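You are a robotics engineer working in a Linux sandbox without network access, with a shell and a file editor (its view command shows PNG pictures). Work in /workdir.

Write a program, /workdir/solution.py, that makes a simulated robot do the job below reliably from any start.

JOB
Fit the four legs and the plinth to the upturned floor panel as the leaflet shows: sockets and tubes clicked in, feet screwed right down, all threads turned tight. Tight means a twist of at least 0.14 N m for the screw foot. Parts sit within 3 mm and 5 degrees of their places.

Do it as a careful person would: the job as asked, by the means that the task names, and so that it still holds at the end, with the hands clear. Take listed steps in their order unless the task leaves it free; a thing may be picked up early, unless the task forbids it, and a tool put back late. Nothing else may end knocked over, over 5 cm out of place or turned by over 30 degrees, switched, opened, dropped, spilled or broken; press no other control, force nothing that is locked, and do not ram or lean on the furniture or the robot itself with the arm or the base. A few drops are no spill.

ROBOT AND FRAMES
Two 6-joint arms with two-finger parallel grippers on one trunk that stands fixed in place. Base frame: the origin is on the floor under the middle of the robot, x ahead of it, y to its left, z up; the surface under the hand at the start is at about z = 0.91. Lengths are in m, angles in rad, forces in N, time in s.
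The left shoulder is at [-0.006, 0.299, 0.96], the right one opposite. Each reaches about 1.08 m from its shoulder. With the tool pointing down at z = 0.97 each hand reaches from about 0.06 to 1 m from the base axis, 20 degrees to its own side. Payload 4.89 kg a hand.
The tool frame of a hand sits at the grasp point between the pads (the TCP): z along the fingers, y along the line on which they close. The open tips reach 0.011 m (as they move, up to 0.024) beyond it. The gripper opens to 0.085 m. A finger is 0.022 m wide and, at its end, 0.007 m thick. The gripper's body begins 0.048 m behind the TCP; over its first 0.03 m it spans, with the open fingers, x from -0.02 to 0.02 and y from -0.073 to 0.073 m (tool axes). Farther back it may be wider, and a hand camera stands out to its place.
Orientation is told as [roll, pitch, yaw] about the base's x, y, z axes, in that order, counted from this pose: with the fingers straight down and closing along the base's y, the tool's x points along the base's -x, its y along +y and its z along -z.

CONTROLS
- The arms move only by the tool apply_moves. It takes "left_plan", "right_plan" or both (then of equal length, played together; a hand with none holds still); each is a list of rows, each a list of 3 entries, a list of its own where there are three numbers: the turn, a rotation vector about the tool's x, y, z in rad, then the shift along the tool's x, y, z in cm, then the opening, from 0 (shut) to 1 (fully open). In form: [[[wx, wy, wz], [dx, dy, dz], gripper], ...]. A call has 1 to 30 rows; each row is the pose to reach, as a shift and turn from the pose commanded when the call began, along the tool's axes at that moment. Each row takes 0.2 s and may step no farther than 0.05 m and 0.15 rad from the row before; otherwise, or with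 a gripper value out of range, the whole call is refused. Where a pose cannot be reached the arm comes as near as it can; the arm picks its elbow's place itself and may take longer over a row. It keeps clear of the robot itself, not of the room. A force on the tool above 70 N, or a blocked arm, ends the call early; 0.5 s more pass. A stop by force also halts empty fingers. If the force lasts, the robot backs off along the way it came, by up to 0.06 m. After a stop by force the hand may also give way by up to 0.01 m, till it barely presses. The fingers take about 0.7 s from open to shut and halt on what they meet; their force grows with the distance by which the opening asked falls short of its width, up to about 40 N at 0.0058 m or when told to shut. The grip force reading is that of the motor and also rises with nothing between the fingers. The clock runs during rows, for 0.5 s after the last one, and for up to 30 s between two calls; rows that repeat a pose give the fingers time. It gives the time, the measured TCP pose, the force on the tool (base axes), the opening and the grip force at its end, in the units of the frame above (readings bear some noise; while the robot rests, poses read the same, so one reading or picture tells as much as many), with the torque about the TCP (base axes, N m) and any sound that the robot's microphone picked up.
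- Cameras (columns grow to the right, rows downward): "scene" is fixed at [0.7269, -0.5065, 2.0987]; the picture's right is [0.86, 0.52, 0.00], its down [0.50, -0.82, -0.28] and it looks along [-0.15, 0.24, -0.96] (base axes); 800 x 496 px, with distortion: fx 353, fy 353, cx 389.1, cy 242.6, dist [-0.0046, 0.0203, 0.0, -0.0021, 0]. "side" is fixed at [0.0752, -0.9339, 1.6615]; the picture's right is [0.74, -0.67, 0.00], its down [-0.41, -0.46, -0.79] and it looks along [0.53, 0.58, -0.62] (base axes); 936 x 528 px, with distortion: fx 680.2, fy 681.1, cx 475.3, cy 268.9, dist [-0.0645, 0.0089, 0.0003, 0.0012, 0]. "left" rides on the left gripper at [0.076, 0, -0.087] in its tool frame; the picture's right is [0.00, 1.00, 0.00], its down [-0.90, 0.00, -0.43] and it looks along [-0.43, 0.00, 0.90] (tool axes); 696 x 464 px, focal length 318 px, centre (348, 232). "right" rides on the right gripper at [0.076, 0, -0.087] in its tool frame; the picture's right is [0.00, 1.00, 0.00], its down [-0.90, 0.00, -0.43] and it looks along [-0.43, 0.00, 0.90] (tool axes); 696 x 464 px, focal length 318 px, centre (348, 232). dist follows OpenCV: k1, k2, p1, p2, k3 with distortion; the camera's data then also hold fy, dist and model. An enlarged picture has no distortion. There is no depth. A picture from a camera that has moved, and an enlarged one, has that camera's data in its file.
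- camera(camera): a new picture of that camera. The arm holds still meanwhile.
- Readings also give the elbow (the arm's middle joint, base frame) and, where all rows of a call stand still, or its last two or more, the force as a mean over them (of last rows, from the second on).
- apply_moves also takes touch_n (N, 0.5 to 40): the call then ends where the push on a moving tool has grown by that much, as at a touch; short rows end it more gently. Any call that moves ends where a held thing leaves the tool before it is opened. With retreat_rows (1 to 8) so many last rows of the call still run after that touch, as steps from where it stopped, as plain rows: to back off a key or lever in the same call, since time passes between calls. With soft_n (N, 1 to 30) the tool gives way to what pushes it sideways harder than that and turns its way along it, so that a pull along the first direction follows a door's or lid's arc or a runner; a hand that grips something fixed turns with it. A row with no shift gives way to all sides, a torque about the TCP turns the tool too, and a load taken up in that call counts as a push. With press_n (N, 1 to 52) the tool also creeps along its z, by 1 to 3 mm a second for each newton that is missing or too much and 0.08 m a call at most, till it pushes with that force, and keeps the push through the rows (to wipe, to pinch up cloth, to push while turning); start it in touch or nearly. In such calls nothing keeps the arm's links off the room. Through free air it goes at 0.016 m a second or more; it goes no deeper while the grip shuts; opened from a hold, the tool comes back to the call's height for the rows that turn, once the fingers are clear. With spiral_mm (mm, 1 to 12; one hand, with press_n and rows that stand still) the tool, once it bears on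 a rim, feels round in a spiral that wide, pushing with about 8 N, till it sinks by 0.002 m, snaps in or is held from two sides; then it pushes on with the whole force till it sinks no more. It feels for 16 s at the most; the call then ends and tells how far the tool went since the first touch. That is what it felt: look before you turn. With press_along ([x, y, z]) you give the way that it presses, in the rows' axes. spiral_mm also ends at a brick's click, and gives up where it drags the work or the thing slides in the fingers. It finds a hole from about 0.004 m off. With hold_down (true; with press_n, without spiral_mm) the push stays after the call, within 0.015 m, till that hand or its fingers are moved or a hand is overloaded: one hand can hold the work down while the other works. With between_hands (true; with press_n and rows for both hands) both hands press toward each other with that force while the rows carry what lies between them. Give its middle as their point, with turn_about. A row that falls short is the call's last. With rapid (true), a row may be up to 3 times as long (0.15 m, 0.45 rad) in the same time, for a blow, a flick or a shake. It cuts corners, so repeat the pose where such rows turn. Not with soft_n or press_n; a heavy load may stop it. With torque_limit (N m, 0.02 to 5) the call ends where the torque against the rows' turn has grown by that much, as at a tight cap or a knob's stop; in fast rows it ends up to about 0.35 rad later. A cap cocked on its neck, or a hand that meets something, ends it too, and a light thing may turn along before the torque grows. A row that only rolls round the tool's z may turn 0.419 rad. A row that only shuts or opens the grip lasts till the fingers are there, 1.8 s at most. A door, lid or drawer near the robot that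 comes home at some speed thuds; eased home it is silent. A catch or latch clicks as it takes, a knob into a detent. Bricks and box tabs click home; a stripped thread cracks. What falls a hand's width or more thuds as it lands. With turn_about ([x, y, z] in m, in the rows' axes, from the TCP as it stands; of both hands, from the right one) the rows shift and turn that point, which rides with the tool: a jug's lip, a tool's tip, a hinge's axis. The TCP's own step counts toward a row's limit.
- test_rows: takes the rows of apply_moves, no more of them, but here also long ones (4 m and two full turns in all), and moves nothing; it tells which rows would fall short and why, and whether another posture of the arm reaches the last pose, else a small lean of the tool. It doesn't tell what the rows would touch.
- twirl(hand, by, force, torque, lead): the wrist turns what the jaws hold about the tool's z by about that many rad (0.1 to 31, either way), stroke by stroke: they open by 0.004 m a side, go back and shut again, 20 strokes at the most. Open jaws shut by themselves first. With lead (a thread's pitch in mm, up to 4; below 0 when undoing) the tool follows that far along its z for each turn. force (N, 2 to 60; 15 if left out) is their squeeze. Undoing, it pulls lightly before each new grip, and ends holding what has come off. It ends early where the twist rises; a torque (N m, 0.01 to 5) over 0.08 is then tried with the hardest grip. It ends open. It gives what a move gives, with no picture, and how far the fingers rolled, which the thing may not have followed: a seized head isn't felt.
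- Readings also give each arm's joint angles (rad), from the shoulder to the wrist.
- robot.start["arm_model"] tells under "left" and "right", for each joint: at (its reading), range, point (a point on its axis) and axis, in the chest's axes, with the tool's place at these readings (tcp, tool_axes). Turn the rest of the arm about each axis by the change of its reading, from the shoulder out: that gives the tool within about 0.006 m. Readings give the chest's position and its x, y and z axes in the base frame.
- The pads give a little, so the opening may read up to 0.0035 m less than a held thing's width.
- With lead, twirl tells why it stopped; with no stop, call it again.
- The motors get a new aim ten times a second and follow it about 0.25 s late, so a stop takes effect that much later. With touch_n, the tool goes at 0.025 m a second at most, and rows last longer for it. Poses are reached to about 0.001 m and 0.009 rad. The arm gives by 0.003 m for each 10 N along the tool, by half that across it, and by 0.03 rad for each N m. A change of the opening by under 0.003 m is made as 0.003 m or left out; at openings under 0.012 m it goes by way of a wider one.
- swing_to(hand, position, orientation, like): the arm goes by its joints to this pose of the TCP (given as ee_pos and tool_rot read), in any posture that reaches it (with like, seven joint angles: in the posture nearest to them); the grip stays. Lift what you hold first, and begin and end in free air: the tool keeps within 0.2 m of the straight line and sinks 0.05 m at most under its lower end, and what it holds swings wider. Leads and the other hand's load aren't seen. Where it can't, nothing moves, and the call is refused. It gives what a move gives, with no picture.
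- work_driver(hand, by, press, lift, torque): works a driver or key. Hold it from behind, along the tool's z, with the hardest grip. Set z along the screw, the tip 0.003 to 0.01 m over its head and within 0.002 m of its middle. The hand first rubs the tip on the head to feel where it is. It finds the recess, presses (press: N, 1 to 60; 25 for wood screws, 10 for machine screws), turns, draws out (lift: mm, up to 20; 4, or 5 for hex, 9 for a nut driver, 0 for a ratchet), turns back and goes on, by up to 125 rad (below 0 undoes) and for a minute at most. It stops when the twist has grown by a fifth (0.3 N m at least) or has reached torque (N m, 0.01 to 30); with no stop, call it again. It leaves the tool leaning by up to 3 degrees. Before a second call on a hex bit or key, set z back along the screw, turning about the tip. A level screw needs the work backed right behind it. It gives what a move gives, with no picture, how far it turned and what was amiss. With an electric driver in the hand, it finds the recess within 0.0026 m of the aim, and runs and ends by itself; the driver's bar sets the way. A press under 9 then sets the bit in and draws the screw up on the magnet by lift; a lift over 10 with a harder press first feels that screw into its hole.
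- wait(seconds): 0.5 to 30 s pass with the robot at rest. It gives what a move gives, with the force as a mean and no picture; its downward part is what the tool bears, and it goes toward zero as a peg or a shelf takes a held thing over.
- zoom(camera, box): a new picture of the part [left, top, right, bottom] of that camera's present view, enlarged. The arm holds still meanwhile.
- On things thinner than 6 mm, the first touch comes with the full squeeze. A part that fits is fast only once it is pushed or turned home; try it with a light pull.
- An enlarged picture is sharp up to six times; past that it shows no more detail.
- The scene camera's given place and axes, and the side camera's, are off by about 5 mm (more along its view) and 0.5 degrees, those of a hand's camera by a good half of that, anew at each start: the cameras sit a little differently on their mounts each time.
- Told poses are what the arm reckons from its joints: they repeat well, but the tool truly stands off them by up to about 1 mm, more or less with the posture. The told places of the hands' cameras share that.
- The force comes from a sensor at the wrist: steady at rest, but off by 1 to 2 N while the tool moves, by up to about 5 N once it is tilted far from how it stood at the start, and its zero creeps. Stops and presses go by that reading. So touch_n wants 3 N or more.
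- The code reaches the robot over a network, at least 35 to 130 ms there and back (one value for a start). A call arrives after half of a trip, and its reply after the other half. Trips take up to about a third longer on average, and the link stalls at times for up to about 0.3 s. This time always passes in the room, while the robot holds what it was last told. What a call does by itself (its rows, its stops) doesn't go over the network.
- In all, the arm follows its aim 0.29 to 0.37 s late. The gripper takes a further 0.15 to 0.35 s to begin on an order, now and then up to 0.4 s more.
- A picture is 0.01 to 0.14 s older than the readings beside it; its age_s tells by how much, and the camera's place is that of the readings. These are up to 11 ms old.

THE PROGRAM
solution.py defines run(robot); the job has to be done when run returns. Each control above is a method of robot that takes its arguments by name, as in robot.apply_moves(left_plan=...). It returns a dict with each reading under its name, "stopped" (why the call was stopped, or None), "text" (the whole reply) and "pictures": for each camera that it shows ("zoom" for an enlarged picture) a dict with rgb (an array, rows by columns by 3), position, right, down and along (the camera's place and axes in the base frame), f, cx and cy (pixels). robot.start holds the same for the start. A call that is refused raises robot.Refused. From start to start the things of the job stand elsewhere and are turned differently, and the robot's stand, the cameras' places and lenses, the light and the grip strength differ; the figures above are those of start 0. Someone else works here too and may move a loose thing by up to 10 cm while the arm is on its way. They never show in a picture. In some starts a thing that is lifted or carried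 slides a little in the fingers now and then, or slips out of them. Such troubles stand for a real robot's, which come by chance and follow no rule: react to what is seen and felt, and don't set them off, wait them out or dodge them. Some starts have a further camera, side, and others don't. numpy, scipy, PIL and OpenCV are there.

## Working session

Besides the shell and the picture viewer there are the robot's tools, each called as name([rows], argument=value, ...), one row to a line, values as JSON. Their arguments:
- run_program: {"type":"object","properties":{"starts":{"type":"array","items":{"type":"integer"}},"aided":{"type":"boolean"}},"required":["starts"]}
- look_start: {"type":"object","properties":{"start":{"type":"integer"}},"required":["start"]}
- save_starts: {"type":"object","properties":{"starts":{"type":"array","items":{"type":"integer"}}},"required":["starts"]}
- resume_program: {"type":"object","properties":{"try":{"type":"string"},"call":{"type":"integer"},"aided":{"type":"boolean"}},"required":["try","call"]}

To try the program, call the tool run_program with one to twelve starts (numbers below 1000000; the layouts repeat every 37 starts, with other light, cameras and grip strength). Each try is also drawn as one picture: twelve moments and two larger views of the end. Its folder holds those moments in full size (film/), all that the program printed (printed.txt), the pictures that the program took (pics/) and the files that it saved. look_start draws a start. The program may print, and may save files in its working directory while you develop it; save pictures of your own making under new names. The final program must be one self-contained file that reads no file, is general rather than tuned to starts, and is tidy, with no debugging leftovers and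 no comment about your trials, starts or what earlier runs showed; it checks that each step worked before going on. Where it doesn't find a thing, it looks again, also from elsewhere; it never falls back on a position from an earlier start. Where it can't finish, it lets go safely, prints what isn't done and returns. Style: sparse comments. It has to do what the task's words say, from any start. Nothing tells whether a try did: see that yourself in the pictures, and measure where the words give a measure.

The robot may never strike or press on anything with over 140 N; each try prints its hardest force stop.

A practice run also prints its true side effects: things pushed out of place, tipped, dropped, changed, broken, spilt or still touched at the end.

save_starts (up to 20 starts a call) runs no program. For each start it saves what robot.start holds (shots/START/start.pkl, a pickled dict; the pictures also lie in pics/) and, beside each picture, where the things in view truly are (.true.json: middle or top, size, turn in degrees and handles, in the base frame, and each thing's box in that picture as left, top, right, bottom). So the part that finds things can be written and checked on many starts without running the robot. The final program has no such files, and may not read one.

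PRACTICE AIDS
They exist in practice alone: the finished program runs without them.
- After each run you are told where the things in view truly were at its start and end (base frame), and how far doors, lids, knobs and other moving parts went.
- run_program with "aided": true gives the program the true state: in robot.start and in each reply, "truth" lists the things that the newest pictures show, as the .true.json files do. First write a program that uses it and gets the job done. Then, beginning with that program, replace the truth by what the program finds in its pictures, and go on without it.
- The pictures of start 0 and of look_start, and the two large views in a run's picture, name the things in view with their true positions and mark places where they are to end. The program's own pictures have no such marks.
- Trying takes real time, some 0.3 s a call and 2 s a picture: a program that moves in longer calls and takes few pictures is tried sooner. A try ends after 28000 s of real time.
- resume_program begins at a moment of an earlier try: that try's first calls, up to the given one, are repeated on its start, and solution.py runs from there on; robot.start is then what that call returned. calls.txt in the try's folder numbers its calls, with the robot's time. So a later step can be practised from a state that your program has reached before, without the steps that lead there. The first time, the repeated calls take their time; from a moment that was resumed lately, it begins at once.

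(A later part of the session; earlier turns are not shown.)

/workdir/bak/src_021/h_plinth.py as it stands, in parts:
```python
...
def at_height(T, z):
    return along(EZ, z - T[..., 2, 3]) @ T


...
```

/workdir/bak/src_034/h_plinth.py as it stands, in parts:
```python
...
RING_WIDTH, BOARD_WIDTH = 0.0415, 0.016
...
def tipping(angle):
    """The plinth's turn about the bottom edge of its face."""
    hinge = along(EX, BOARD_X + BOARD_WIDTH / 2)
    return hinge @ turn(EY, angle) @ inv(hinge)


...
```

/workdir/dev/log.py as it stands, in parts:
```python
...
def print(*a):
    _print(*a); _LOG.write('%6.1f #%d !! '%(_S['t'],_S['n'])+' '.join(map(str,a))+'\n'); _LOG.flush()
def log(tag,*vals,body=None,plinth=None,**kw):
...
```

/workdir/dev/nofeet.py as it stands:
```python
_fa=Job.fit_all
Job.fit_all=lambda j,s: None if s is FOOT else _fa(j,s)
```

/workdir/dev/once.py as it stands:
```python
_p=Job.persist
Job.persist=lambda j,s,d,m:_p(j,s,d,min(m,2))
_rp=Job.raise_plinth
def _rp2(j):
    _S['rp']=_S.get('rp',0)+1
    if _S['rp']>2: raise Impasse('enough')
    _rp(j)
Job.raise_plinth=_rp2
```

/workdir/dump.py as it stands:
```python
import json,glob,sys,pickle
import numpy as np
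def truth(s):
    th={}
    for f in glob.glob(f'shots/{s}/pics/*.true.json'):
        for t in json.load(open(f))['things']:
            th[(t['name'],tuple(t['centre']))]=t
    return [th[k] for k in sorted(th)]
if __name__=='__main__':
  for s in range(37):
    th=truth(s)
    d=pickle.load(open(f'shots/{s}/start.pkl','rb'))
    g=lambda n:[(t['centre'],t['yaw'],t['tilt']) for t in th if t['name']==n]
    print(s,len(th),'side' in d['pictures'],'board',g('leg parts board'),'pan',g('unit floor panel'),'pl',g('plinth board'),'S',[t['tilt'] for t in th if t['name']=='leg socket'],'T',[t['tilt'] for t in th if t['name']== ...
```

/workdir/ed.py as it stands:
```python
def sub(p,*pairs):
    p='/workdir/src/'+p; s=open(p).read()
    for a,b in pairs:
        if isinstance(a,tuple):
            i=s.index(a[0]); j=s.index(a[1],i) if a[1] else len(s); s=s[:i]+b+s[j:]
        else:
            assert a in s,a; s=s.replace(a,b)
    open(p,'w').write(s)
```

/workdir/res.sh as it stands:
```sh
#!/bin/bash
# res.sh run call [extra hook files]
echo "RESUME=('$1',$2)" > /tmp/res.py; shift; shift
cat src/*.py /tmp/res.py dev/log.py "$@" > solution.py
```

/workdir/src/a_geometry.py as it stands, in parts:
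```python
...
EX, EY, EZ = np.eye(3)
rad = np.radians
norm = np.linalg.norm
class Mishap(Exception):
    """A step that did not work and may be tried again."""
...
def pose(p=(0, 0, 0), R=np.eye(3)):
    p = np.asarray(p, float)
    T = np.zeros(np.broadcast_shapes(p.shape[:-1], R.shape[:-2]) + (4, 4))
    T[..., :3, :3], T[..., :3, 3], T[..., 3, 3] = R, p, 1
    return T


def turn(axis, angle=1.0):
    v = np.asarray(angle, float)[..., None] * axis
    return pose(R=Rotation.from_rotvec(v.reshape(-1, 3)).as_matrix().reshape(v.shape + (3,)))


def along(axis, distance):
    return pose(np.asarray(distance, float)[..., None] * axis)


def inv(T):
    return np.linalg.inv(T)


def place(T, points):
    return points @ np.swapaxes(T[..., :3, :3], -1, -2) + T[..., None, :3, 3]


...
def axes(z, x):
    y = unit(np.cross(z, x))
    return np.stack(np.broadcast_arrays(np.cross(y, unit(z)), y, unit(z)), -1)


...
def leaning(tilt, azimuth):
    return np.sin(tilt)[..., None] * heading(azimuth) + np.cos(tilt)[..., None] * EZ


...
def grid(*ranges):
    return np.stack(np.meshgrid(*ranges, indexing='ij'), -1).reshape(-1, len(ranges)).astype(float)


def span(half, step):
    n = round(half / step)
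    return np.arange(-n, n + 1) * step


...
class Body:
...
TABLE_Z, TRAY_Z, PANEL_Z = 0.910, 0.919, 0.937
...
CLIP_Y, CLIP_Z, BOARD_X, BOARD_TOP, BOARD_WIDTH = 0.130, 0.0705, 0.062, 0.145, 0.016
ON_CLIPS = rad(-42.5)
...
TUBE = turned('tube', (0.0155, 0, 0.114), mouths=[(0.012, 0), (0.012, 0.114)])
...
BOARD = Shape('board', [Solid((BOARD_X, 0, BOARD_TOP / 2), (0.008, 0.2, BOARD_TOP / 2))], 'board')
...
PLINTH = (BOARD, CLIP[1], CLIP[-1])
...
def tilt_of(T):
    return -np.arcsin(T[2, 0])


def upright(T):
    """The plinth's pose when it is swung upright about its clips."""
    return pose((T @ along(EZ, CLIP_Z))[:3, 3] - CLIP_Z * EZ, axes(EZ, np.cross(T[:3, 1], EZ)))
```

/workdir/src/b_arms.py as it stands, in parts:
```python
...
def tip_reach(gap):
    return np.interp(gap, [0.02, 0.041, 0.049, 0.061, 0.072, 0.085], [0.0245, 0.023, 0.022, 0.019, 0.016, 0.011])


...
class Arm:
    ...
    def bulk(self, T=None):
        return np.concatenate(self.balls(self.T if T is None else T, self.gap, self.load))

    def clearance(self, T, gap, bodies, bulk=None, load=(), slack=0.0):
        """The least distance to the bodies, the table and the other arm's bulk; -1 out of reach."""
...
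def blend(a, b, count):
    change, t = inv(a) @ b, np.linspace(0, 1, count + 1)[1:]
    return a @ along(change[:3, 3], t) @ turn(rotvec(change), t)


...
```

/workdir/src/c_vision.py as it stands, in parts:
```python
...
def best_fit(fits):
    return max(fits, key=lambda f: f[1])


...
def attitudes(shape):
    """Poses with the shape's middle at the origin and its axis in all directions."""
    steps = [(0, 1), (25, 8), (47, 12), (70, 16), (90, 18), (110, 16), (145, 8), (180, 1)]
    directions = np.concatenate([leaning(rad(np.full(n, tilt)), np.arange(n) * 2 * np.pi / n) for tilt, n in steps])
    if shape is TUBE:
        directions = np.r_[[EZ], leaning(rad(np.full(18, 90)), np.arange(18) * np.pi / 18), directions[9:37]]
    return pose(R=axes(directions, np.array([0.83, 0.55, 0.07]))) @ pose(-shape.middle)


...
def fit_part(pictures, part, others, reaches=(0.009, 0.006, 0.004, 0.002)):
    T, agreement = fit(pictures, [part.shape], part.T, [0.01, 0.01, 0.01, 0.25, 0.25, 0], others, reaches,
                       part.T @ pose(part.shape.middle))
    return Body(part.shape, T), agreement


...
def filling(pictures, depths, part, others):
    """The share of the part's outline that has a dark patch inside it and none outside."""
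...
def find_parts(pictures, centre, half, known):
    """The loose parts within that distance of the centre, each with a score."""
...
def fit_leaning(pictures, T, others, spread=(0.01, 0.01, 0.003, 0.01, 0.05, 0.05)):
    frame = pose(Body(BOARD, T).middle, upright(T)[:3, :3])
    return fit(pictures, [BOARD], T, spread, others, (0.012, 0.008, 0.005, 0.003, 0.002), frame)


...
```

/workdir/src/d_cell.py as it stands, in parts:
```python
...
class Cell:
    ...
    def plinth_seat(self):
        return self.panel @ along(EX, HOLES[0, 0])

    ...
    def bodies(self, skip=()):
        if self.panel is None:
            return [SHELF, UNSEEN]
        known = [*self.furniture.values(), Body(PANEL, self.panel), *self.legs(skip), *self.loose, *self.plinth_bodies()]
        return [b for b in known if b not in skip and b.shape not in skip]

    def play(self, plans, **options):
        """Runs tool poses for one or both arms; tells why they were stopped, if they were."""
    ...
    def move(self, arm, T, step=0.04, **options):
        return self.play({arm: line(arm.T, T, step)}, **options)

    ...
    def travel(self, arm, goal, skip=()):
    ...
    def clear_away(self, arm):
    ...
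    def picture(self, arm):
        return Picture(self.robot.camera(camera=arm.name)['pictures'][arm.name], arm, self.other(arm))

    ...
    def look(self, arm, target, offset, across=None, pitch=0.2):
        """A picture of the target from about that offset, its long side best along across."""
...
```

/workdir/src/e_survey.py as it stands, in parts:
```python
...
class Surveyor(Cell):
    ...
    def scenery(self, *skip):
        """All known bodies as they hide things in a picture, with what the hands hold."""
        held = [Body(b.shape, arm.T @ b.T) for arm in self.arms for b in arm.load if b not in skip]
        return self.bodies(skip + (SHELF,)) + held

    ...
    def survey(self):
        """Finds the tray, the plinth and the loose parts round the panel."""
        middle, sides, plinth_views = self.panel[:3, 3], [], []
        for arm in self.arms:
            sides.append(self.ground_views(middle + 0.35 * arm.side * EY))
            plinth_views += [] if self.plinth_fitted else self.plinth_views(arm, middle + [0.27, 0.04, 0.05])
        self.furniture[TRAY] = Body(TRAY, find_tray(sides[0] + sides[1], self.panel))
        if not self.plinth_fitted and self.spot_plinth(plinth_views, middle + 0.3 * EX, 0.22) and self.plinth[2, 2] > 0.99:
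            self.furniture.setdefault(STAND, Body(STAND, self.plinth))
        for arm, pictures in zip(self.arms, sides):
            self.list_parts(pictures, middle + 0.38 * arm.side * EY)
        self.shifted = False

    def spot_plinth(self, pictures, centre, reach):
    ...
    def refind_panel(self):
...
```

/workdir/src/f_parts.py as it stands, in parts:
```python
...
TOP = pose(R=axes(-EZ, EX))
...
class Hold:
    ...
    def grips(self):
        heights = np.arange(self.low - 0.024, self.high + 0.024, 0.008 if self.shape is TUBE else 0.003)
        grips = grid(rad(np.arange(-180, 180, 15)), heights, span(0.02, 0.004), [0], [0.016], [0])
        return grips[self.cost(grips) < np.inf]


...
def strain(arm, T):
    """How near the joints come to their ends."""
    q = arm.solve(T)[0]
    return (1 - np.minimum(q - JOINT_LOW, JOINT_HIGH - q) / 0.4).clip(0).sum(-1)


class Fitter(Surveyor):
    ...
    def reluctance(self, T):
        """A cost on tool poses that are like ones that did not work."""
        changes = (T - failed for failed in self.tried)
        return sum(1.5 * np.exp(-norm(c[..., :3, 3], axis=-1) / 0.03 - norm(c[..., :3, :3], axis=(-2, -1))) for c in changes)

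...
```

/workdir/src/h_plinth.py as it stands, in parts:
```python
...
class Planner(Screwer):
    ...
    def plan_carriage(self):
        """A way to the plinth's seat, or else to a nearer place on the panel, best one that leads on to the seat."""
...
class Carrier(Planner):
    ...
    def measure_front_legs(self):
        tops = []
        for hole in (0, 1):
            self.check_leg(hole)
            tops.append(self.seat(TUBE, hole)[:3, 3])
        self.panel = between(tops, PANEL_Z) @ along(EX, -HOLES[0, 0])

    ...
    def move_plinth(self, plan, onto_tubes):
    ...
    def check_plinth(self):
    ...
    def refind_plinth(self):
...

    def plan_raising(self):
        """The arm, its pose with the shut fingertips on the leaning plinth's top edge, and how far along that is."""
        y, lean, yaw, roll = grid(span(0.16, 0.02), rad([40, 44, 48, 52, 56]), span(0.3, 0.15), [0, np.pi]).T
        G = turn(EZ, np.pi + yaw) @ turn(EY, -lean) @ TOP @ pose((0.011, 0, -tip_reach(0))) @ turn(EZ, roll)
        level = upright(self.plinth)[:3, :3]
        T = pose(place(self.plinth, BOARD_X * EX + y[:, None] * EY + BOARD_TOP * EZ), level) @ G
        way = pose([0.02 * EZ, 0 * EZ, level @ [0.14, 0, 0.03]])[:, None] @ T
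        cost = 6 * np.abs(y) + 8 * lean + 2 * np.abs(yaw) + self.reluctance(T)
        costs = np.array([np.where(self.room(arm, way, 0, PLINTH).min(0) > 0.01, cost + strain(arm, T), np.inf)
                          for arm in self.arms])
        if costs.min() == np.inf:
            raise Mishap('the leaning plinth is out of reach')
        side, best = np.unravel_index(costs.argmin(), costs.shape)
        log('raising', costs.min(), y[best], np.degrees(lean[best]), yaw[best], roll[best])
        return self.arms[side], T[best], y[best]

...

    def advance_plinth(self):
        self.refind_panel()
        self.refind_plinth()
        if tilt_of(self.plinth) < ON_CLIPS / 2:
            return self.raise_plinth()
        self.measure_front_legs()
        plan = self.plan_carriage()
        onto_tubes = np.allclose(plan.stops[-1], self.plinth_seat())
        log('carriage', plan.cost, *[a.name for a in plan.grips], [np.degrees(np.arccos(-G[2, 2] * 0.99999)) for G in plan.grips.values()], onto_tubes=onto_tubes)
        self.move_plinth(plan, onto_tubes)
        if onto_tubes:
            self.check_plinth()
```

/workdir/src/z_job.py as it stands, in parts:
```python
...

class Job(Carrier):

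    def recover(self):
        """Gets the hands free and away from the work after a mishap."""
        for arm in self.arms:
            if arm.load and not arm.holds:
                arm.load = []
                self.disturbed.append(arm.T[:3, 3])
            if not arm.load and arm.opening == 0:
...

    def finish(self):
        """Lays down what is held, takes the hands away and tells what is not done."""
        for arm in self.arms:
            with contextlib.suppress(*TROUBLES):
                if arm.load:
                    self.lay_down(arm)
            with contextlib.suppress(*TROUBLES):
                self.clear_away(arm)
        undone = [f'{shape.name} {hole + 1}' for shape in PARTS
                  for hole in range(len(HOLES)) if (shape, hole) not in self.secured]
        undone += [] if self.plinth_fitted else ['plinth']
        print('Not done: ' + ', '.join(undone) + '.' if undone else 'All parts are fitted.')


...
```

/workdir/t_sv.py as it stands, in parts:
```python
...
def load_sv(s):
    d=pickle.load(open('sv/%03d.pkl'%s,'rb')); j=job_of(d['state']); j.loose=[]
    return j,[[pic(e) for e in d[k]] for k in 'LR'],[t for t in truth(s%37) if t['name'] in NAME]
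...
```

```bash
cd /workdir; cat runs/040_start30/log.txt | cut -c1-170 | head -75
```

```text
 543.0 #241 p2 panel 0.68 [-1.31, -0.42] PERR [0.4, 0.5]
 570.9 #252 p6 plinth 0.9 [1.06, -0.12, 0.87] [62.6, -2.9, 163.0] ERR [1.1, 0.2, -1.4] yaw 84.2/84.0 tilt 42
 570.9 #252 p6 raising 8.1 0.16 48.0 0.0 3.1
 592.0 #258 p8 step 0.91 [-42.7, 0.1] [4.7, -3.3, 7.3] [0.9, 158.2, 0.9] [1014.0, -115.1, 914.6] ERR [0.4, -1.6, -1.8] yaw 84.0/84.0 tilt 42
 594.6 #260 p9 step 0.9 [-43.3, 0.3] [4.9, -2.6, 5.0] [2.5, 157.1, 0.4] [1010.1, -114.8, 915.2] ERR [-0.4, -1.5, -2.0] yaw 82.9/83.0 tilt 42
 597.1 #262 p10 step 0.89 [-43.0, 0.3] [4.7, -2.3, 4.6] [3.2, 155.9, 0.2] [1006.4, -113.9, 915.4] ERR [-0.4, -1.7, -1.4] yaw 82.0/82.0 tilt 42
 599.7 #264 p11 step 0.91 [-42.3, 0.1] [5.0, -2.7, 5.6] [3.8, 155.0, 0.7] [1003.3, -112.8, 914.7] ERR [0.0, -0.8, -1.2] yaw 81.3/81.0 tilt 42
 602.3 #266 p12 step 0.89 [-41.9, -0.1] [5.1, -3.1, 6.9] [5.3, 153.8, 1.2] [999.6, -111.6, 914.5] ERR [-0.0, -0.8, -0.9] yaw 80.5/80.0 tilt 42
 604.9 #268 p13 step 0.88 [-42.2, -0.0] [7.4, -2.9, 5.4] [7.2, 152.8, 1.2] [996.7, -111.2, 914.5] ERR [0.1, -0.3, -1.4] yaw 79.8/80.0 tilt 42
 607.5 #270 p14 step 0.87 [-39.8, 0.1] [7.9, -2.9, 6.7] [8.0, 152.2, 0.9] [996.5, -111.3, 914.6] ERR [0.5, -1.1, -1.2] yaw 79.7/80.0 tilt 39
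 610.1 #272 p15 step 0.87 [-37.7, 0.1] [7.2, -2.9, 6.1] [7.7, 152.4, 0.4] [996.1, -111.2, 915.4] ERR [-0.2, -0.6, -0.8] yaw 79.7/80.0 tilt 37
 612.7 #274 p16 step 0.85 [-34.5, 0.2] [7.7, -1.9, 8.8] [7.0, 152.8, 0.4] [996.2, -111.2, 915.0] ERR [-0.2, -1.1, -1.2] yaw 79.7/80.0 tilt 34
 615.3 #276 p17 step 0.82 [-31.9, -0.1] [6.0, -1.6, 6.3] [6.0, 153.9, -0.3] [994.5, -109.5, 916.8] ERR [-1.6, 1.5, 1.6] yaw 80.6/80.0 tilt 31
 617.9 #278 p18 step 0.85 [-28.6, -0.2] [7.0, 0.2, 7.4] [5.2, 154.0, 0.1] [994.8, -108.9, 916.7] ERR [-2.0, 1.5, 1.3] yaw 80.7/80.0 tilt 29
 620.5 #280 p19 step 0.83 [-25.4, -0.0] [6.5, 0.8, 8.5] [4.9, 154.1, -0.1] [994.9, -108.9, 916.6] ERR [-1.6, 2.1, 1.6] yaw 80.6/80.0 tilt 26
 623.1 #282 p20 step 0.84 [-22.5, 0.0] [5.5, 0.7, 7.8] [4.9, 154.0, -0.2] [995.0, -108.8, 916.5] ERR [-2.0, 1.7, 1.6] yaw 80.6/80.0 tilt 23
 625.7 #284 p21 step 0.85 [-19.5, 0.2] [5.3, 1.5, 8.9] [5.1, 154.0, -0.2] [995.2, -109.0, 916.3] ERR [-1.7, 2.1, 1.5] yaw 80.6/80.0 tilt 20
 628.3 #286 p22 step 0.84 [-16.8, 0.3] [4.8, 0.6, 8.3] [5.6, 154.3, 0.0] [995.3, -109.2, 915.9] ERR [-1.3, 1.4, 1.6] yaw 80.5/80.0 tilt 17
 630.9 #288 p23 step 0.83 [-13.5, 0.4] [3.8, 1.6, 7.8] [5.3, 154.6, 0.2] [995.3, -109.1, 915.9] ERR [-1.8, 1.2, 1.6] yaw 80.5/80.0 tilt 14
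 633.5 #290 p24 step 0.82 [-10.9, 0.5] [3.7, 1.8, 8.6] [6.5, 154.1, 0.9] [995.3, -109.8, 914.8] ERR [-0.6, 1.1, -0.4] yaw 80.4/80.0 tilt 11
 636.1 #292 p25 step 0.79 [-7.6, 0.7] [3.8, 1.4, 9.5] [7.4, 153.9, 1.0] [995.6, -110.4, 914.2] ERR [0.1, 0.5, -0.4] yaw 80.4/80.0 tilt 7
 638.7 #294 p26 step 0.79 [-4.6, 0.6] [2.8, 1.3, 9.5] [7.5, 155.1, 1.2] [995.0, -108.7, 915.1] ERR [-1.1, 1.7, -0.3] yaw 80.8/80.0 tilt 4
 641.3 #296 p27 step 0.87 [-1.09, 1.07] [1.8, 1.7, 10.1] [7.0, 153.9, 1.9] [996.2, -111.1, 913.6] ERR [-0.2, -0.6, -1.6] yaw 80.3/80.0 tilt 2
 643.9 #298 p28 step 0.9 [0.81, 1.33] [1.9, 0.9, 8.7] [7.7, 153.2, 2.4] [996.5, -112.5, 912.5] ERR [0.7, -1.4, -2.6] yaw 80.2/80.0 tilt 2
 646.4 #300 p29 step 0.89 [0.56, 1.42] [-0.5, -8.5, 13.2] [8.9, 151.0, 3.0] [996.6, -112.9, 911.7] ERR [1.2, -1.8, -3.5] yaw 80.2/80.0 tilt 2
 649.0 #302 p30 step 0.89 [0.52, 1.46] [-0.2, -9.2, 13.4] [10.3, 143.0, 3.2] [996.7, -113.0, 911.3] ERR [1.4, -1.8, -3.9] yaw 80.2/80.0 tilt 2
 651.6 #304 p31 step 0.44 [4.9, 1.3] [0.9, -2.1, 1.0] [16.0, 135.5, -14.4] [1015.4, -112.5, 911.7] ERR [-40.7, 10.5, 39.8] yaw 78.1/78.0 tilt 42
 651.6 #304 p31 trouble 
 651.6 #304 !! Trying again: the fingertips came off the leaning plinth.
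 667.2 #311 p33 panel 0.67 [-0.65, -0.53] PERR [-1.0, 0.1]
 695.6 #321 p37 plinth 0.91 [1.06, -0.12, 0.87] [60.2, -6.4, 157.2] ERR [1.1, 0.1, -1.5] yaw 77.6/78.0 tilt 42
 695.6 #321 p37 raising 7.9 0.16 40.0 0.15 3.1
 716.6 #327 p39 step 0.9 [-42.4, 0.1] [4.4, -3.0, 7.6] [0.2, 159.5, 1.4] [1009.6, -111.0, 914.6] ERR [0.4, -0.4, -1.5] yaw 77.1/77.0 tilt 42
 719.2 #329 p40 step 0.9 [-42.3, 0.0] [9.1, -3.0, 7.5] [1.0, 159.2, 0.9] [1007.2, -110.0, 914.7] ERR [-0.2, -1.0, -1.2] yaw 76.5/76.0 tilt 41
 721.8 #331 p41 step 0.9 [-39.8, 0.1] [8.5, -2.5, 6.9] [1.6, 159.2, 1.1] [1007.2, -110.0, 914.4] ERR [0.4, -0.6, -2.4] yaw 76.5/77.0 tilt 39
 724.4 #333 p42 step 0.9 [-37.6, 0.2] [7.3, -2.7, 6.2] [1.2, 159.1, 1.2] [1007.2, -110.0, 914.2] ERR [0.1, -1.2, -1.8] yaw 76.5/77.0 tilt 37
 727.0 #335 p43 step 0.87 [-34.8, 0.4] [8.0, -2.0, 8.8] [1.8, 159.0, 1.1] [1007.3, -110.3, 913.9] ERR [0.3, -1.0, -2.7] yaw 76.3/77.0 tilt 34
 729.6 #337 p44 step 0.9 [-32.7, 0.4] [6.2, -1.6, 5.9] [1.5, 158.8, 0.0] [1006.7, -110.1, 915.2] ERR [0.3, -1.3, -1.9] yaw 76.5/77.0 tilt 31
 732.2 #339 p45 step 0.9 [-29.5, 0.5] [7.0, -1.5, 8.2] [0.9, 158.8, 0.4] [1006.9, -110.1, 914.8] ERR [0.1, -0.5, -1.6] yaw 76.5/77.0 tilt 28
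 734.8 #341 p46 step 0.91 [-26.7, 0.6] [7.1, -0.1, 9.1] [1.4, 158.9, 0.4] [1007.0, -110.3, 914.3] ERR [0.9, -1.1, -1.9] yaw 76.5/77.0 tilt 26
 737.4 #343 p47 step 0.9 [-23.5, 0.7] [6.4, -1.3, 8.8] [1.3, 159.0, 0.4] [1007.2, -110.4, 914.0] ERR [0.4, -1.3, -1.9] yaw 76.6/77.0 tilt 23
 739.9 #345 p48 step 0.84 [-20.3, 0.5] [5.7, -0.5, 8.5] [-0.2, 159.6, -0.4] [1005.7, -108.7, 915.7] ERR [-1.0, 0.5, 0.0] yaw 77.3/77.0 tilt 20
 742.5 #347 p49 step 0.83 [-16.8, 0.5] [4.8, 0.0, 7.9] [-0.6, 160.2, 0.2] [1006.0, -108.4, 915.5] ERR [-1.1, 1.6, 0.2] yaw 77.4/77.0 tilt 17
 745.1 #349 p50 step 0.83 [-13.7, 0.5] [4.6, -0.4, 8.8] [-0.6, 160.2, 0.2] [1006.2, -108.2, 915.4] ERR [-1.2, 1.6, 0.9] yaw 77.5/77.0 tilt 14
 747.7 #351 p51 step 0.83 [-10.6, 0.6] [3.5, -0.1, 7.4] [-0.5, 160.1, 0.2] [1006.1, -108.1, 915.2] ERR [-0.6, 1.5, 0.3] yaw 77.5/77.0 tilt 10
 750.3 #353 p52 step 0.81 [-7.5, 0.7] [3.4, 1.2, 8.7] [-0.4, 159.6, 0.6] [1006.3, -108.6, 914.6] ERR [-0.9, 1.0, 0.1] yaw 77.4/77.0 tilt 7
 752.9 #355 p53 step 0.8 [-4.3, 0.7] [3.2, 1.9, 9.3] [-0.0, 160.1, 0.6] [1006.0, -107.9, 915.0] ERR [-0.9, 1.8, -0.2] yaw 77.6/77.0 tilt 4
 755.5 #357 p54 step 0.83 [-1.1, 1.17] [2.6, 1.4, 10.4] [0.7, 159.8, 1.6] [1007.4, -110.0, 912.9] ERR [0.8, -0.3, -2.2] yaw 77.2/77.0 tilt 2
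 758.0 #359 p55 step 0.85 [0.72, 1.32] [2.2, 1.7, 8.9] [1.4, 159.3, 2.7] [1007.8, -110.8, 911.9] ERR [1.9, -1.5, -3.2] yaw 77.1/77.0 tilt 2
 760.6 #361 p56 step 0.85 [0.67, 1.37] [-0.1, -8.4, 13.0] [2.3, 157.4, 3.3] [1007.9, -111.1, 911.3] ERR [2.1, -1.7, -3.8] yaw 77.1/77.0 tilt 2
 763.2 #363 p57 step 0.86 [0.03, 1.42] [-0.3, -8.5, 12.8] [5.2, 148.8, 3.4] [1008.1, -111.2, 911.0] ERR [2.1, -2.0, -4.5] yaw 77.0/77.0 tilt 2
 765.8 #365 p58 step 0.87 [0.4, 1.46] [-0.5, -8.7, 12.6] [7.0, 142.2, 3.5] [1008.2, -110.4, 910.8] ERR [1.8, -2.0, -4.5] yaw 77.0/77.0 tilt 2
 768.4 #367 p59 step 0.88 [0.65, 1.48] [-0.5, -8.6, 12.5] [8.8, 134.9, 3.4] [1008.3, -110.2, 910.8] ERR [2.5, -2.7, -4.3] yaw 77.0/77.0 tilt 2
 771.0 #369 p60 step 0.87 [0.35, 1.52] [-0.8, -8.8, 13.9] [10.7, 127.6, 3.5] [1008.6, -109.1, 910.5] ERR [2.3, -2.7, -4.8] yaw 77.0/77.0 tilt 2
 785.9 #375 p62 panel 0.65 [-0.29, 0.22] PERR [-0.6, -0.5]
 815.4 #387 p66 plinth 0.91 [1.07, -0.12, 0.87] [59.9, -6.9, 156.3] ERR [0.6, 0.2, -1.6] yaw 76.5/77.0 tilt 42
 815.4 #387 !! Giving up: enough.
 826.5 #388 !! Not done: foot 1, foot 2, foot 3, foot 4, plinth.
 826.5 #388 !! end t=826 calls 388 pics 66 cpu 23
```

```bash
cd /workdir && python3 - <<'E'
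from ed import sub
sub('h_plinth.py',
(('    def plan_raising(self):','    def advance_plinth'),'''    def advance_plinth(self):'''),
('''    def advance_plinth(self):    def advance_plinth(self):''','''
class Raiser(Carrier):
    """Stands up a plinth that has toppled away from the robot and is too far off to be gripped."""

    def plan_touch(self, arms, spots, way):
        """An arm, its pose with the shut fingertips at one of these spots on the board, and that spot."""
        i, lean, yaw, roll = grid(range(len(spots)), rad([40, 44, 48, 52, 56]), span(0.45, 0.15), [0, np.pi]).T
        spots, level = spots[i.astype(int)], upright(self.plinth)[:3, :3]
        tips = along(EX, np.where(spots[:, 2] < BOARD_TOP, -0.011, 0.011)) @ along(EZ, -tip_reach(0))
        T = pose(place(self.plinth, spots), level) @ turn(EZ, np.pi + yaw) @ turn(EY, -lean) @ TOP @ tips @ turn(EZ, roll)
        way = pose(way @ level.T)[:, None] @ T
        cost = 6 * np.abs(spots[:, 1]) + 8 * lean + 2 * np.abs(yaw) + self.reluctance(T)
        costs = np.array([np.where(arm.clearance(way, 0, self.bodies(PLINTH), self.other(arm).bulk()).min(0) > 0.01,
                                   cost + strain(arm, T), np.inf) for arm in arms])
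        if costs.min() == np.inf:
            raise Mishap('the leaning plinth is out of reach')
        k, best = np.unravel_index(costs.argmin(), costs.shape)
        log('touch', costs.min(), spots[best], np.degrees(lean[best]), yaw[best], roll[best])
        arms[k].opening = 0
        return arms[k], T[best], spots[best]

    def press_edge(self, arm, shift=0.0):
        """Presses along the board on its top edge, and draws the fingertips that far towards its face."""
        rows = blend(arm.T, along(upright(self.plinth)[:3, 0], shift) @ arm.T, 8)
        self.play({arm: rows}, press_n=9, press_along=(-self.plinth[:3, 2] @ arm.T[:3, :3]).tolist(), hold_down=True)

    def draw_upright(self, arm):
        """The board slides until its foot meets something, and then rises; the other hand watches it."""
        for _ in range(40):
            before, tilt = arm.T, tilt_of(self.plinth)
            if tilt > -0.015:
                return
            self.press_edge(arm, min(0.008, 0.002 - tilt * BOARD_TOP))
            moved = (arm.T - before)[:3, 3]
            starts = (pose(moved * [1, 1, 0]) @ self.plinth,
                      self.plinth @ inv(tipping(tilt)) @ tipping(tilt + moved @ self.plinth[:3, 0] / BOARD_TOP))
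            pictures = [self.picture(self.other(arm))]
            self.plinth, agreement = best_fit(fit_leaning(pictures, T, self.scenery(*PLINTH)) for T in starts)
            tip = inv(self.plinth) @ arm.T @ [-0.011 * np.sign(arm.T[2, 0]), 0, tip_reach(0), 1]
            log('step', agreement, np.degrees([tilt_of(self.plinth), self.plinth[2, 1]]), arm.force, 1e3 * (tip[:3] - [BOARD_X, 0, BOARD_TOP]), 1e3 * (self.plinth @ [BOARD_X, 0, 0, 1])[:3], plinth=self.plinth)
            if agreement < 0.35 or tip[0] > BOARD_X + 0.012:
                break
        raise Mishap('the plinth did not come upright')

    def bear_on_edge(self, arm, T):
        self.move(arm, along(EZ, -0.006) @ T, 0.003, touch_n=3)
        self.press_edge(arm)

    def raise_plinth(self):
        """The drawn end may ride up on the stand, so it is pushed back while the other hand steadies the far end."""
        for arm in self.arms:
            self.clear_away(arm)
        way = np.array([0.02 * EZ, 0 * EZ, 0.14 * EX + 0.03 * EZ])
        arm, T, spot = self.plan_touch(self.arms, grid([BOARD_X - 0.002], span(0.16, 0.02), [BOARD_TOP]), way)
        other, end = self.other(arm), np.copysign([0.12, 0.14, 0.16, 0.18], spot[1])
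        self.tried.append(T)
        self.travel(arm, along(EZ, 0.02) @ T)
        if not self.look(other, Body(BOARD, self.plinth).middle, np.array([-0.15, 0.3 * other.side, 0.25])):
            raise Mishap('the leaning plinth cannot be watched')
        self.bear_on_edge(arm, T)
        self.draw_upright(arm)
        T = self.plan_touch([other], grid([BOARD_X], -end, [BOARD_TOP]), way[:2])[1]
        self.travel(other, along(EZ, 0.02) @ T)
        self.bear_on_edge(other, T)
        self.move(arm, along(EZ, 0.03) @ arm.T, 0.005)
        log('propped', other.force, plinth=self.plinth)
        T = self.plan_touch([arm], grid([BOARD_X + BOARD_WIDTH / 2], end, [0.045]), np.array([0.02 * EX, -0.01 * EX]))[1]
        ahead = upright(self.plinth)[:3, 0]
        self.travel(arm, along(ahead, 0.02) @ T)
        self.move(arm, along(ahead, -0.01) @ T, 0.002, touch_n=12)
        log('pushed', arm.force, other.force, 1e3 * (arm.T - T)[:3, 3])
        self.move(arm, along(ahead, 0.02) @ T, 0.01)
        self.move(other, along(EZ, 0.03) @ other.T, 0.002)

    def advance_plinth(self):'''))
sub('z_job.py',('class Job(Carrier):','class Job(Raiser):'))
E
grep -n -B3 -A3 'class Raiser' src/h_plinth.py; ./res.sh 036_start30 237 dev/nofeet.py dev/once.py
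```

```text
346-        raise Mishap('the plinth was not found standing')
347-
348-
349:class Raiser(Carrier):
350-    """Stands up a plinth that has toppled away from the robot and is too far off to be gripped."""
351-
352-    def plan_touch(self, arms, spots, way):
```

resume_program(try="036_start30", call=237, aided=true)

```text
start 30: the program ran to its end; ended at 893 s after 161 calls; force stops 0; side effects: none; picture: runs/041_start30/film.png
truly, at the start (base frame, m): unit floor panel middle [0.683, -0.11, 0.928], turned -91.0 degrees; plinth board middle [1.088, -0.121, 0.947], turned 84.0 degrees; leg socket middle [0.589, 0.152, 0.947], turned -91.0 degrees; leg socket middle [0.549, 0.26, 0.941], turned 112.0 degrees; leg socket middle [0.534, -0.376, 0.941], turned 52.0 degrees; leg socket middle [0.592, -0.513, 0.938], turned -135.0 degrees; leg tube middle [0.666, 0.149, 0.935], turned -82.0 degrees; leg tube middle [0.737, 0.283, 0.935], turned 97.0 degrees; leg tube middle [0.673, -0.34, 0.935], turned 176.0 degrees; leg tube middle [0.697, -0.419, 0.935], turned -12.0 degrees; screw foot middle [0.809, 0.148, 0.945], turned -91.0 degrees; screw foot middle [0.892, 0.295, 0.929], turned 146.0 degrees; screw foot middle [0.801, -0.372, 0.945], turned -91.0 degrees; screw foot middle [0.884, -0.469, 0.929], turned 86.0 degrees; leg parts board middle [0.683, -0.11, 0.925], turned -91.0 degrees
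truly, at the end (base frame, m): unit floor panel middle [0.683, -0.11, 0.928], turned -91.0 degrees; plinth board middle [0.755, -0.11, 1.009], turned -90.0 degrees; leg socket middle [0.73, 0.019, 0.948], turned -126.0 degrees; leg socket middle [0.58, 0.022, 0.948], turned 79.0 degrees; leg socket middle [0.575, -0.238, 0.948], turned 60.0 degrees; leg socket middle [0.725, -0.24, 0.948], turned 142.0 degrees; leg tube middle [0.58, 0.022, 1.0], turned 43.0 degrees; leg tube middle [0.73, 0.019, 1.0], turned 149.0 degrees; leg tube middle [0.575, -0.238, 1.0], turned 152.0 degrees; leg tube middle [0.725, -0.24, 1.0], turned -149.0 degrees; screw foot middle [0.809, 0.148, 0.945], turned -91.0 degrees; screw foot middle [0.892, 0.295, 0.929], turned 146.0 degrees; screw foot middle [0.801, -0.372, 0.945], turned -91.0 degrees; screw foot middle [0.884, -0.469, 0.929], turned 86.0 degrees
Not done: foot 1, foot 2, foot 3, foot 4.
end t=893 calls 398 pics 56 cpu 15
```

```bash
cd /workdir; awk '!/ step /||(++n%5==0)' runs/041_start30/log.txt | cut -c1-170 | head -75
```

```text
 543.0 #241 p2 panel 0.69 [-1.35, -0.36] PERR [0.4, 0.5]
 572.8 #252 p6 plinth 0.91 [1.06, -0.12, 0.87] [62.5, -2.9, 163.1] ERR [1.1, 0.0, -1.3] yaw 84.2/84.0 tilt 42
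 584.0 #253 p6 touch 8.1 [0.06, 0.16, 0.14] 48.0 0.0 3.1
 612.3 #268 p12 step 0.89 [-42.3, -0.0] [6.5, -4.2, 4.8] [5.2, 152.6, 1.1] [996.9, -111.0, 914.3] ERR [0.3, -0.1, -1.6] yaw 79.8/80.0 tilt 42
 625.2 #278 p17 step 0.84 [-29.1, -0.0] [6.7, -1.0, 7.9] [4.3, 153.9, -0.0] [994.9, -109.3, 916.3] ERR [-1.5, 1.1, 0.3] yaw 80.6/80.0 tilt 29
 638.2 #288 p22 step 0.83 [-13.9, 0.4] [4.1, 0.7, 8.5] [3.7, 154.1, 0.2] [995.6, -109.3, 915.4] ERR [-1.1, 1.0, 0.7] yaw 80.5/80.0 tilt 14
 651.2 #298 p27 step 0.89 [0.47, 1.3] [1.7, 1.9, 9.2] [5.9, 152.9, 3.3] [996.8, -112.5, 911.8] ERR [1.5, -1.4, -3.4] yaw 80.2/80.0 tilt 2
 651.2 #298 p27 touch 7.7 [0.06, -0.18, 0.14] 44.0 0.0 3.1
 661.9 #302 p27 propped [1.1, 1.8, 9.3] ERR [1.5, -1.4, -3.4] yaw 80.2/80.0 tilt 2
 661.9 #302 p27 touch 7.3 [0.07, 0.18, 0.04] 40.0 0.3 3.1
 667.9 #304 p27 pushed [-1.8, -1.5, 2.2] [2.3, -0.5, 8.6] [9.2, -1.5, 0.3]
 684.5 #311 p29 panel 0.68 [-0.44, -0.51] PERR [-1.0, 0.1]
 712.9 #322 p33 plinth 0.49 [1.06, -0.12, 0.91] [0.0, 0.0, 172.1] ERR [-1.6, -1.4, 2.8] yaw 82.1/82.0 tilt 0
 725.9 #327 p35 panel 0.71 [0.73, 1.13] PERR [-1.4, -0.4]
 725.9 #327 p35 target 0.7 [-0.36, -0.53, 0.15] PERR [-0.7, 0.7]
 736.1 #332 p37 panel 0.69 [1.51, -0.54] PERR [-1.1, 0.2]
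 736.1 #332 p37 target 0.68 [-0.73, 0.32, -1.04] PERR [0.4, -0.3]
 736.1 #332 p37 carriage 2.44 right [35.0]
 746.5 #335 p38 standing 0.4 [0.53, 0.76, -0.0] [-0.0, 0.0, -0.26] ERR [-1.0, -0.5, 2.8] yaw 81.8/82.0 tilt 0
 756.4 #338 p38 gripped [16.0] [0.0, -1.1, 1.8]
 780.7 #344 p38 lowered plinth 2.88 [-0.8, -1.7, -3.6] [0.19, -0.05, 0.16]
 789.1 #350 p40 panel 0.64 [-0.92, 0.69] PERR [-0.4, -0.0]
 808.9 #360 p44 plinth 0.69 [0.61, -0.21, 0.94] [0.0, -0.0, -0.42] ERR [-0.3, -0.1, 0.5] yaw -90.4/-91.0 tilt 0
 820.8 #365 p46 panel 0.7 [0.34, 0.27] PERR [-1.3, 0.6]
 820.8 #365 p46 target 0.71 [-0.22, -0.3, 0.12] PERR [-0.9, 0.9]
 831.7 #370 p48 panel 0.56 [1.75, -0.46] PERR [-1.2, 0.6]
 831.7 #370 p48 target 0.63 [-0.54, -0.37, -0.62] PERR [0.6, 0.2]
 831.7 #370 p48 carriage 1.42 left right [42.0, 42.0] onto_tubes=True
 847.1 #376 p50 standing 0.53 [1.24, 0.79, -0.0] [0.0, 0.0, -0.27] ERR [1.0, 0.6, 0.5] yaw -90.7/-91.0 tilt 0
 853.6 #379 p50 gripped [42.0, 41.6] [1.4, 1.4, -2.4] [0.1, -1.1, 2.4]
 859.2 #383 p52 hangs 0.62 [-0.37, -0.2, -1.16] [-0.55, 0.68, -0.27] ERR [1.6, 0.7, -2.0] yaw -91.1/-91.0 tilt 1
 859.2 #383 p52 top 0.8 [0.94, 0.3]
 859.2 #383 p52 top 0.78 [0.42, -0.44]
 867.5 #385 p52 lowered plinth -1.5 [-1.7, 7.1, -4.6] [0.5, -8.2, 3.3] [-0.71, -0.1, -0.09] [0.09, 0.56, -0.38]
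 884.7 #393 p54 panel 0.75 [-1.42, -0.21] PERR [-0.3, -0.0]
 889.8 #397 p56 panel 0.66 [0.01, 0.43] PERR [-1.8, -0.2]
 889.8 #397 p56 plinth on 0.72 [2.12, 0.88, -2.62] [0.03, -0.72, 0.88] 2.36 ERR [0.7, -0.2, -1.8] yaw -90.5/-90.0 tilt 0
 893.3 #398 !! Not done: foot 1, foot 2, foot 3, foot 4.
 893.3 #398 !! end t=893 calls 398 pics 56 cpu 15
```

```bash
cd /workdir && python3 - <<'E'
from ed import sub
sub('h_plinth.py',
('''        self.move(other, along(EZ, 0.03) @ other.T, 0.002)

    def advance_plinth(self):
        self.refind_panel()
        self.refind_plinth()
        if tilt_of(self.plinth) < ON_CLIPS / 2:
            return self.raise_plinth()
        self.measure_front_legs()
        plan = self.plan_carriage()
        onto_tubes = np.allclose(plan.stops[-1], self.plinth_seat())
        log('carriage', plan.cost, *[a.name for a in plan.grips], [np.degrees(np.arccos(-G[2, 2] * 0.99999)) for G in plan.grips.values()], onto_tubes=onto_tubes)
        self.move_plinth(plan, onto_tubes)
        if onto_tubes:
            self.check_plinth()
''','''        self.move(other, along(EZ, 0.03) @ other.T, 0.002)
        self.plinth = at_height(upright(self.plinth), TABLE_Z)
'''))
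sub('z_job.py',
('''    def finish(self):''','''    def advance_plinth(self):
        self.refind_panel()
        self.refind_plinth()
        if tilt_of(self.plinth) < ON_CLIPS / 2:
            return self.raise_plinth()
        self.measure_front_legs()
        plan = self.plan_carriage()
        onto_tubes = np.allclose(plan.stops[-1], self.plinth_seat())
        log('carriage', plan.cost, *[a.name for a in plan.grips], [np.degrees(np.arccos(-G[2, 2] * 0.99999)) for G in plan.grips.values()], onto_tubes=onto_tubes)
        self.move_plinth(plan, onto_tubes)
        if onto_tubes:
            self.check_plinth()

    def finish(self):'''))
sub('e_survey.py',
('''        if not self.plinth_fitted and self.spot_plinth(plinth_views, middle + 0.3 * EX, 0.22) and self.plinth[2, 2] > 0.99:
''','''        if not self.plinth_fitted and self.spot_plinth(plinth_views, middle + 0.3 * EX, 0.22) and tilt_of(self.plinth) > -0.1:
'''))
sub('h_plinth.py',("'the plinth was not found standing'","'the plinth was not found'"))
E
cat > t_97.py <<'E'
from t_sv import *
s=97; c=np.array([0.765, -0.569, 0.932])
j,sides,tr=load_sv(s); ps=sides[1]; centre=j.panel[:3,3]-.38*EY; known=j.scenery()
_fp=fit_part
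import off
def fp(p,part,o,*a):
    b,ag=_fp(p,part,o,*a)
    if norm(part.middle-c)<.05: print(part.shape.name,'t%.0f'%np.degrees(np.arccos(part.T[2,2])),(1e3*(part.middle-c)).round(),'->t%.0f'%np.degrees(np.arccos(b.T[2,2])),(1e3*(b.middle-c)).round(),round(ag,2))
    return b,ag
find_parts.__globals__['fit_part']=fp
find_parts(ps,centre,(.28,.21),known)
E
python3 t_97.py | head -30
```

```text
tube t90 [-5. -8. -7.] ->t90 [-0. -2. -7.] 0.46
foot t70 [-39.   8.  -2.] ->t68 [-41.  12.   4.] 0.31
foot t90 [-30.   8.   2.] ->t88 [-25.  12.   3.] 0.38
socket t90 [-24.  12.   6.] ->t82 [-27.  13.   2.] 0.34
tube t47 [ 5. -7. 28.] ->t55 [ 2. -6. 22.] 0.37
socket t90 [-18.  23.   6.] ->t98 [-18.  20.   4.] 0.39
tube t70 [ 8.  4. 12.] ->t69 [5. 4. 9.] 0.45
foot t110 [-39.   8.   9.] ->t118 [-42.  10.   2.] 0.31
foot t90 [-26.  21.   2.] ->t93 [-25.  20.   0.] 0.39
foot t70 [ 27. -17.  -2.] ->t83 [ 29. -15.  -4.] 0.37
socket t90 [ 13. -12.   6.] ->t93 [ 15. -13.  10.] 0.24
foot t70 [-27.  11.   6.] ->t68 [-23.  15.   9.] 0.35
tube t69 [ 1.  7. 11.] ->t71 [3. 4. 8.] 0.45
```

```bash
cd /workdir && python3 - <<'E'
from ed import sub
sub('c_vision.py',
(('    steps = [(0, 1), (25, 8)','    return pose(R=axes(directions'),'''    steps = [(0, 1, 2), (25, 8, 2), (47, 12, 2), (70, 16, 2), (90, 18, 2), (110, 16, 2), (145, 8, 2), (180, 1, 2)]
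    if shape is TUBE:
        steps = [(0, 1, 2), (90, 18, 1), (60, 12, 2)]
    directions = np.concatenate([leaning(rad(np.full(n, tilt)), np.arange(n) * half_turns * np.pi / n)
                                 for tilt, n, half_turns in steps])
'''))
E
(OMP_NUM_THREADS=1 python3 t_sv.py 97 175 64 > /tmp/a.txt & OMP_NUM_THREADS=1 python3 t_sv.py 60 23 46 > /tmp/b.txt; wait); cat /tmp/a.txt /tmp/b.txt; grep -l 'tilt 6[0-9]' runs/036*/log.txt; grep -nE 'tube.*tilt 6[0-9]|listed' runs/036_start179/log.txt | cut -c1-110 | head -30
```

```text
97 32s min1.5 MISS tube[0.765, -0.569, 0.932] t84
175 32s min1.1
64 35s min1.1 MISS tube[0.685, 0.495, 0.926] t90
60 55s min1.2
23 50s min1.4
46 30s min1.2
2:  74.6 #47 p22 listed [0.64, 0.42, 0.94] found=[('socket', np.float64(1.65)), ('socket', np.float64(1.57)), 
3:  74.6 #47 p22 listed [0.64, -0.34, 0.94] found=[('socket', np.float64(1.82)), ('socket', np.float64(1.73)),
59: 329.3 #162 p50 listed [0.62, 0.31, 0.94] found=[('tube', np.float64(1.67)), ('tube', np.float64(1.67)), ('
93: 483.3 #238 p70 listed [0.73, 0.23, 0.97] found=[('tube', np.float64(1.58)), ('foot', np.float64(1.78)), ('
106: 557.6 #273 p79 listed [0.64, 0.4, 0.94] found=[('foot', np.float64(1.78)), ('foot', np.float64(1.67)), ('
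107: 570.9 #282 p83 listed [0.64, -0.32, 0.94] found=[('foot', np.float64(1.8)), ('foot', np.float64(1.67)), (
108: 597.5 #292 p87 listed [0.64, 0.04, 0.94] found=[('foot', np.float64(1.8)), ('foot', np.float64(1.67)), ('
109: 609.0 #300 p91 listed [0.94, 0.4, 0.94] found=[('foot', np.float64(1.8)), ('foot', np.float64(1.44)), ('f
110: 630.0 #309 p95 listed [0.94, -0.32, 0.94] found=[('foot', np.float64(1.8)), ('foot', np.float64(1.61)), (
111: 652.9 #319 p99 listed [0.94, 0.04, 0.94] found=[('foot', np.float64(1.8)), ('foot', np.float64(1.61)), ('
112: 669.3 #328 p103 listed [0.64, -0.66, 0.94] found=[('foot', np.float64(1.8)), ('foot', np.float64(1.61)), 
113: 686.0 #337 p107 listed [0.64, 0.74, 0.94] found=[('foot', np.float64(1.8)), ('foot', np.float64(1.61)), (
114: 698.3 #346 p111 listed [0.94, -0.66, 0.94] found=[('foot', np.float64(1.8)), ('foot', np.float64(1.61)), 
115: 713.8 #355 p115 listed [0.94, 0.74, 0.94] found=[('foot', np.float64(1.8)), ('foot', np.float64(1.61)), (
116: 731.0 #365 p119 listed [0.69, -0.96, 0.94] found=[('foot', np.float64(1.8)), ('foot', np.float64(1.61)), 
117: 747.9 #374 p123 listed [0.69, 1.04, 0.94] found=[('foot', np.float64(1.8)), ('foot', np.float64(1.61)), (
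118: 759.8 #382 p127 listed [0.54, 0.3, 0.94] found=[('foot', np.float64(1.8)), ('foot', np.float64(1.61)), ('
119: 780.4 #391 p131 listed [0.54, -0.42, 0.94] found=[('foot', np.float64(1.61)), ('foot', np.float64(1.61)),
120: 795.3 #400 p135 listed [0.54, -0.06, 0.94] found=[('foot', np.float64(1.61)), ('foot', np.float64(1.61)),
121: 809.5 #409 p139 listed [0.84, 0.3, 0.94] found=[('tube', np.float64(1.33)), ('foot', np.float64(1.61)), (
```

```bash
cd /workdir && cat > t_97b.py <<'E'
from t_sv import *
s=97; c=np.array([0.765, -0.569, 0.932])
j,sides,tr=load_sv(s); ps=sides[1]; centre=j.panel[:3,3]-.38*EY; known=j.scenery()
G=find_parts.__globals__; _g=guesses
def g(p,d,seed,shape):
    out=_g(p,d,seed,shape)
    if shape is TUBE and norm((seed-c)[:2])<.05:
        print('seed',(1e3*(seed-c)).round())
        for cost,_,T in sorted(out,key=lambda g:g[0])[:8]:
            part=Body(TUBE,T); b,ag=fit_part(p,part,known)
            print('  %.4f t%.0f az%.0f'%(cost,np.degrees(np.arccos(T[2,2])),np.degrees(np.arctan2(T[1,2],T[0,2]))),(1e3*(part.middle-c)).round(),'->t%.0f az%.0f'%(np.degrees(np.arccos(b.T[2,2])),np.degrees(np.arctan2(b.T[1,2],b.T[0,2]))),(1e3*(b.middle-c)).round(),round(ag,2),round(filling(p,d,b,known),2))
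    return out
G['guesses']=g
find_parts(ps,centre,(.28,.21),known)
E
python3 t_97b.py | head -50
```

```text
seed [ 27. -17.  -7.]
  0.0034 t60 az150 [ 5. -4. 20.] ->t62 az152 [ 2. -4. 12.] 0.44 0.42
  0.0042 t90 az150 [ 8.  0. -7.] ->t83 az146 [ 1.  2. -1.] 0.83 0.97
  0.0050 t90 az140 [ 4. -4. -6.] ->t83 az146 [ 1.  2. -1.] 0.83 0.97
  0.0056 t90 az160 [ -0. -17.  -7.] ->t96 az164 [ -2. -12. -13.] 0.26 -0.11
  0.0058 t90 az130 [ 39. -39.   2.] ->t96 az139 [ 44. -32.   1.] 0.27 -0.1
  0.0059 t90 az120 [ 31. -43.  11.] ->t99 az122 [ 33. -42.   9.] 0.19 -0.33
  0.0060 t60 az-60 [ 28. -39.  20.] ->t61 az-55 [ 32. -36.  21.] 0.2 -0.29
  0.0060 t60 az-30 [ 51. -25.  28.] ->t66 az-26 [ 51. -24.  17.] 0.27 -0.23
seed [-29.  23.   5.]
  0.0033 t90 az120 [-33.  50.   2.] ->t88 az120 [-32.  48.   0.] 0.26 -0.37
  0.0048 t60 az150 [-19.  12.  28.] ->t61 az151 [-19.  11.  16.] 0.4 0.18
  0.0048 t90 az130 [-31.  41.  -6.] ->t97 az129 [-32.  40.  -8.] 0.26 -0.29
  0.0049 t60 az180 [-54.  13.  20.] ->t59 az-177 [-52.  12.  17.] 0.28 -0.05
  0.0049 t90 az0 [-54.  13.  20.] ->t92 az2 [-54.  11.  13.] 0.27 -0.1
  0.0049 t90 az10 [-52.   9.  20.] ->t89 az16 [-52.   9.  18.] 0.35 -0.09
  0.0051 t90 az150 [-13.   2.  -7.] ->t83 az146 [-5.  6. -1.] 0.6 0.57
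  0.0051 t90 az30 [-12.  33.  11.] ->t84 az30 [-9. 36. 13.] 0.22 -0.51
seed [-13.  11.  -7.]
  0.0025 t90 az150 [ 4.  1. -7.] ->t83 az146 [ 1.  2. -1.] 0.83 0.98
  0.0029 t60 az150 [ 2. -3. 20.] ->t64 az152 [ 2. -3. 10.] 0.47 0.43
  0.0029 t90 az160 [-3. -3. -7.] ->t83 az146 [ 1.  1. -2.] 0.82 0.97
  0.0034 t90 az140 [ 1.  6. -6.] ->t83 az146 [ 1.  2. -1.] 0.83 0.97
  0.0045 t90 az170 [-35.   5.  10.] ->t88 az172 [-37.   6.   6.] 0.23 -0.12
  0.0046 t60 az180 [-38.   1.  20.] ->t59 az-178 [-42.   3.  21.] 0.25 -0.16
  0.0048 t90 az0 [-38.   1.  11.] ->t91 az-0 [-40.   2.   3.] 0.24 -0.16
  0.0049 t90 az10 [-36.  -3.  20.] ->t89 az11 [-41.  -0.  19.] 0.24 -0.19
seed [ 3. -1. -7.]
  0.0018 t90 az160 [-5. -8. -7.] ->t90 az153 [-0. -2. -7.] 0.46 0.43
  0.0023 t90 az150 [ 3. -1. -7.] ->t83 az146 [ 1.  2. -1.] 0.83 0.97
  0.0033 t60 az150 [ 3. -1. 20.] ->t67 az151 [ 2. -2.  8.] 0.49 0.52
  0.0033 t90 az140 [ 2.  7. -6.] ->t83 az146 [ 1.  2. -1.] 0.83 0.97
  0.0038 t90 az170 [ -4. -10.  -7.] ->t96 az164 [ -2.  -8. -11.] 0.26 -0.07
  0.0043 t90 az0 [-22. -11.  11.] ->t87 az-1 [-20.  -6.  11.] 0.23 -0.28
  0.0050 t90 az130 [ 7. 10. -6.] ->t86 az131 [ 8. 10. -4.] 0.34 0.03
  0.0052 t60 az180 [-22. -11.  20.] ->t65 az179 [-20. -10.  12.] 0.18 -0.35
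```

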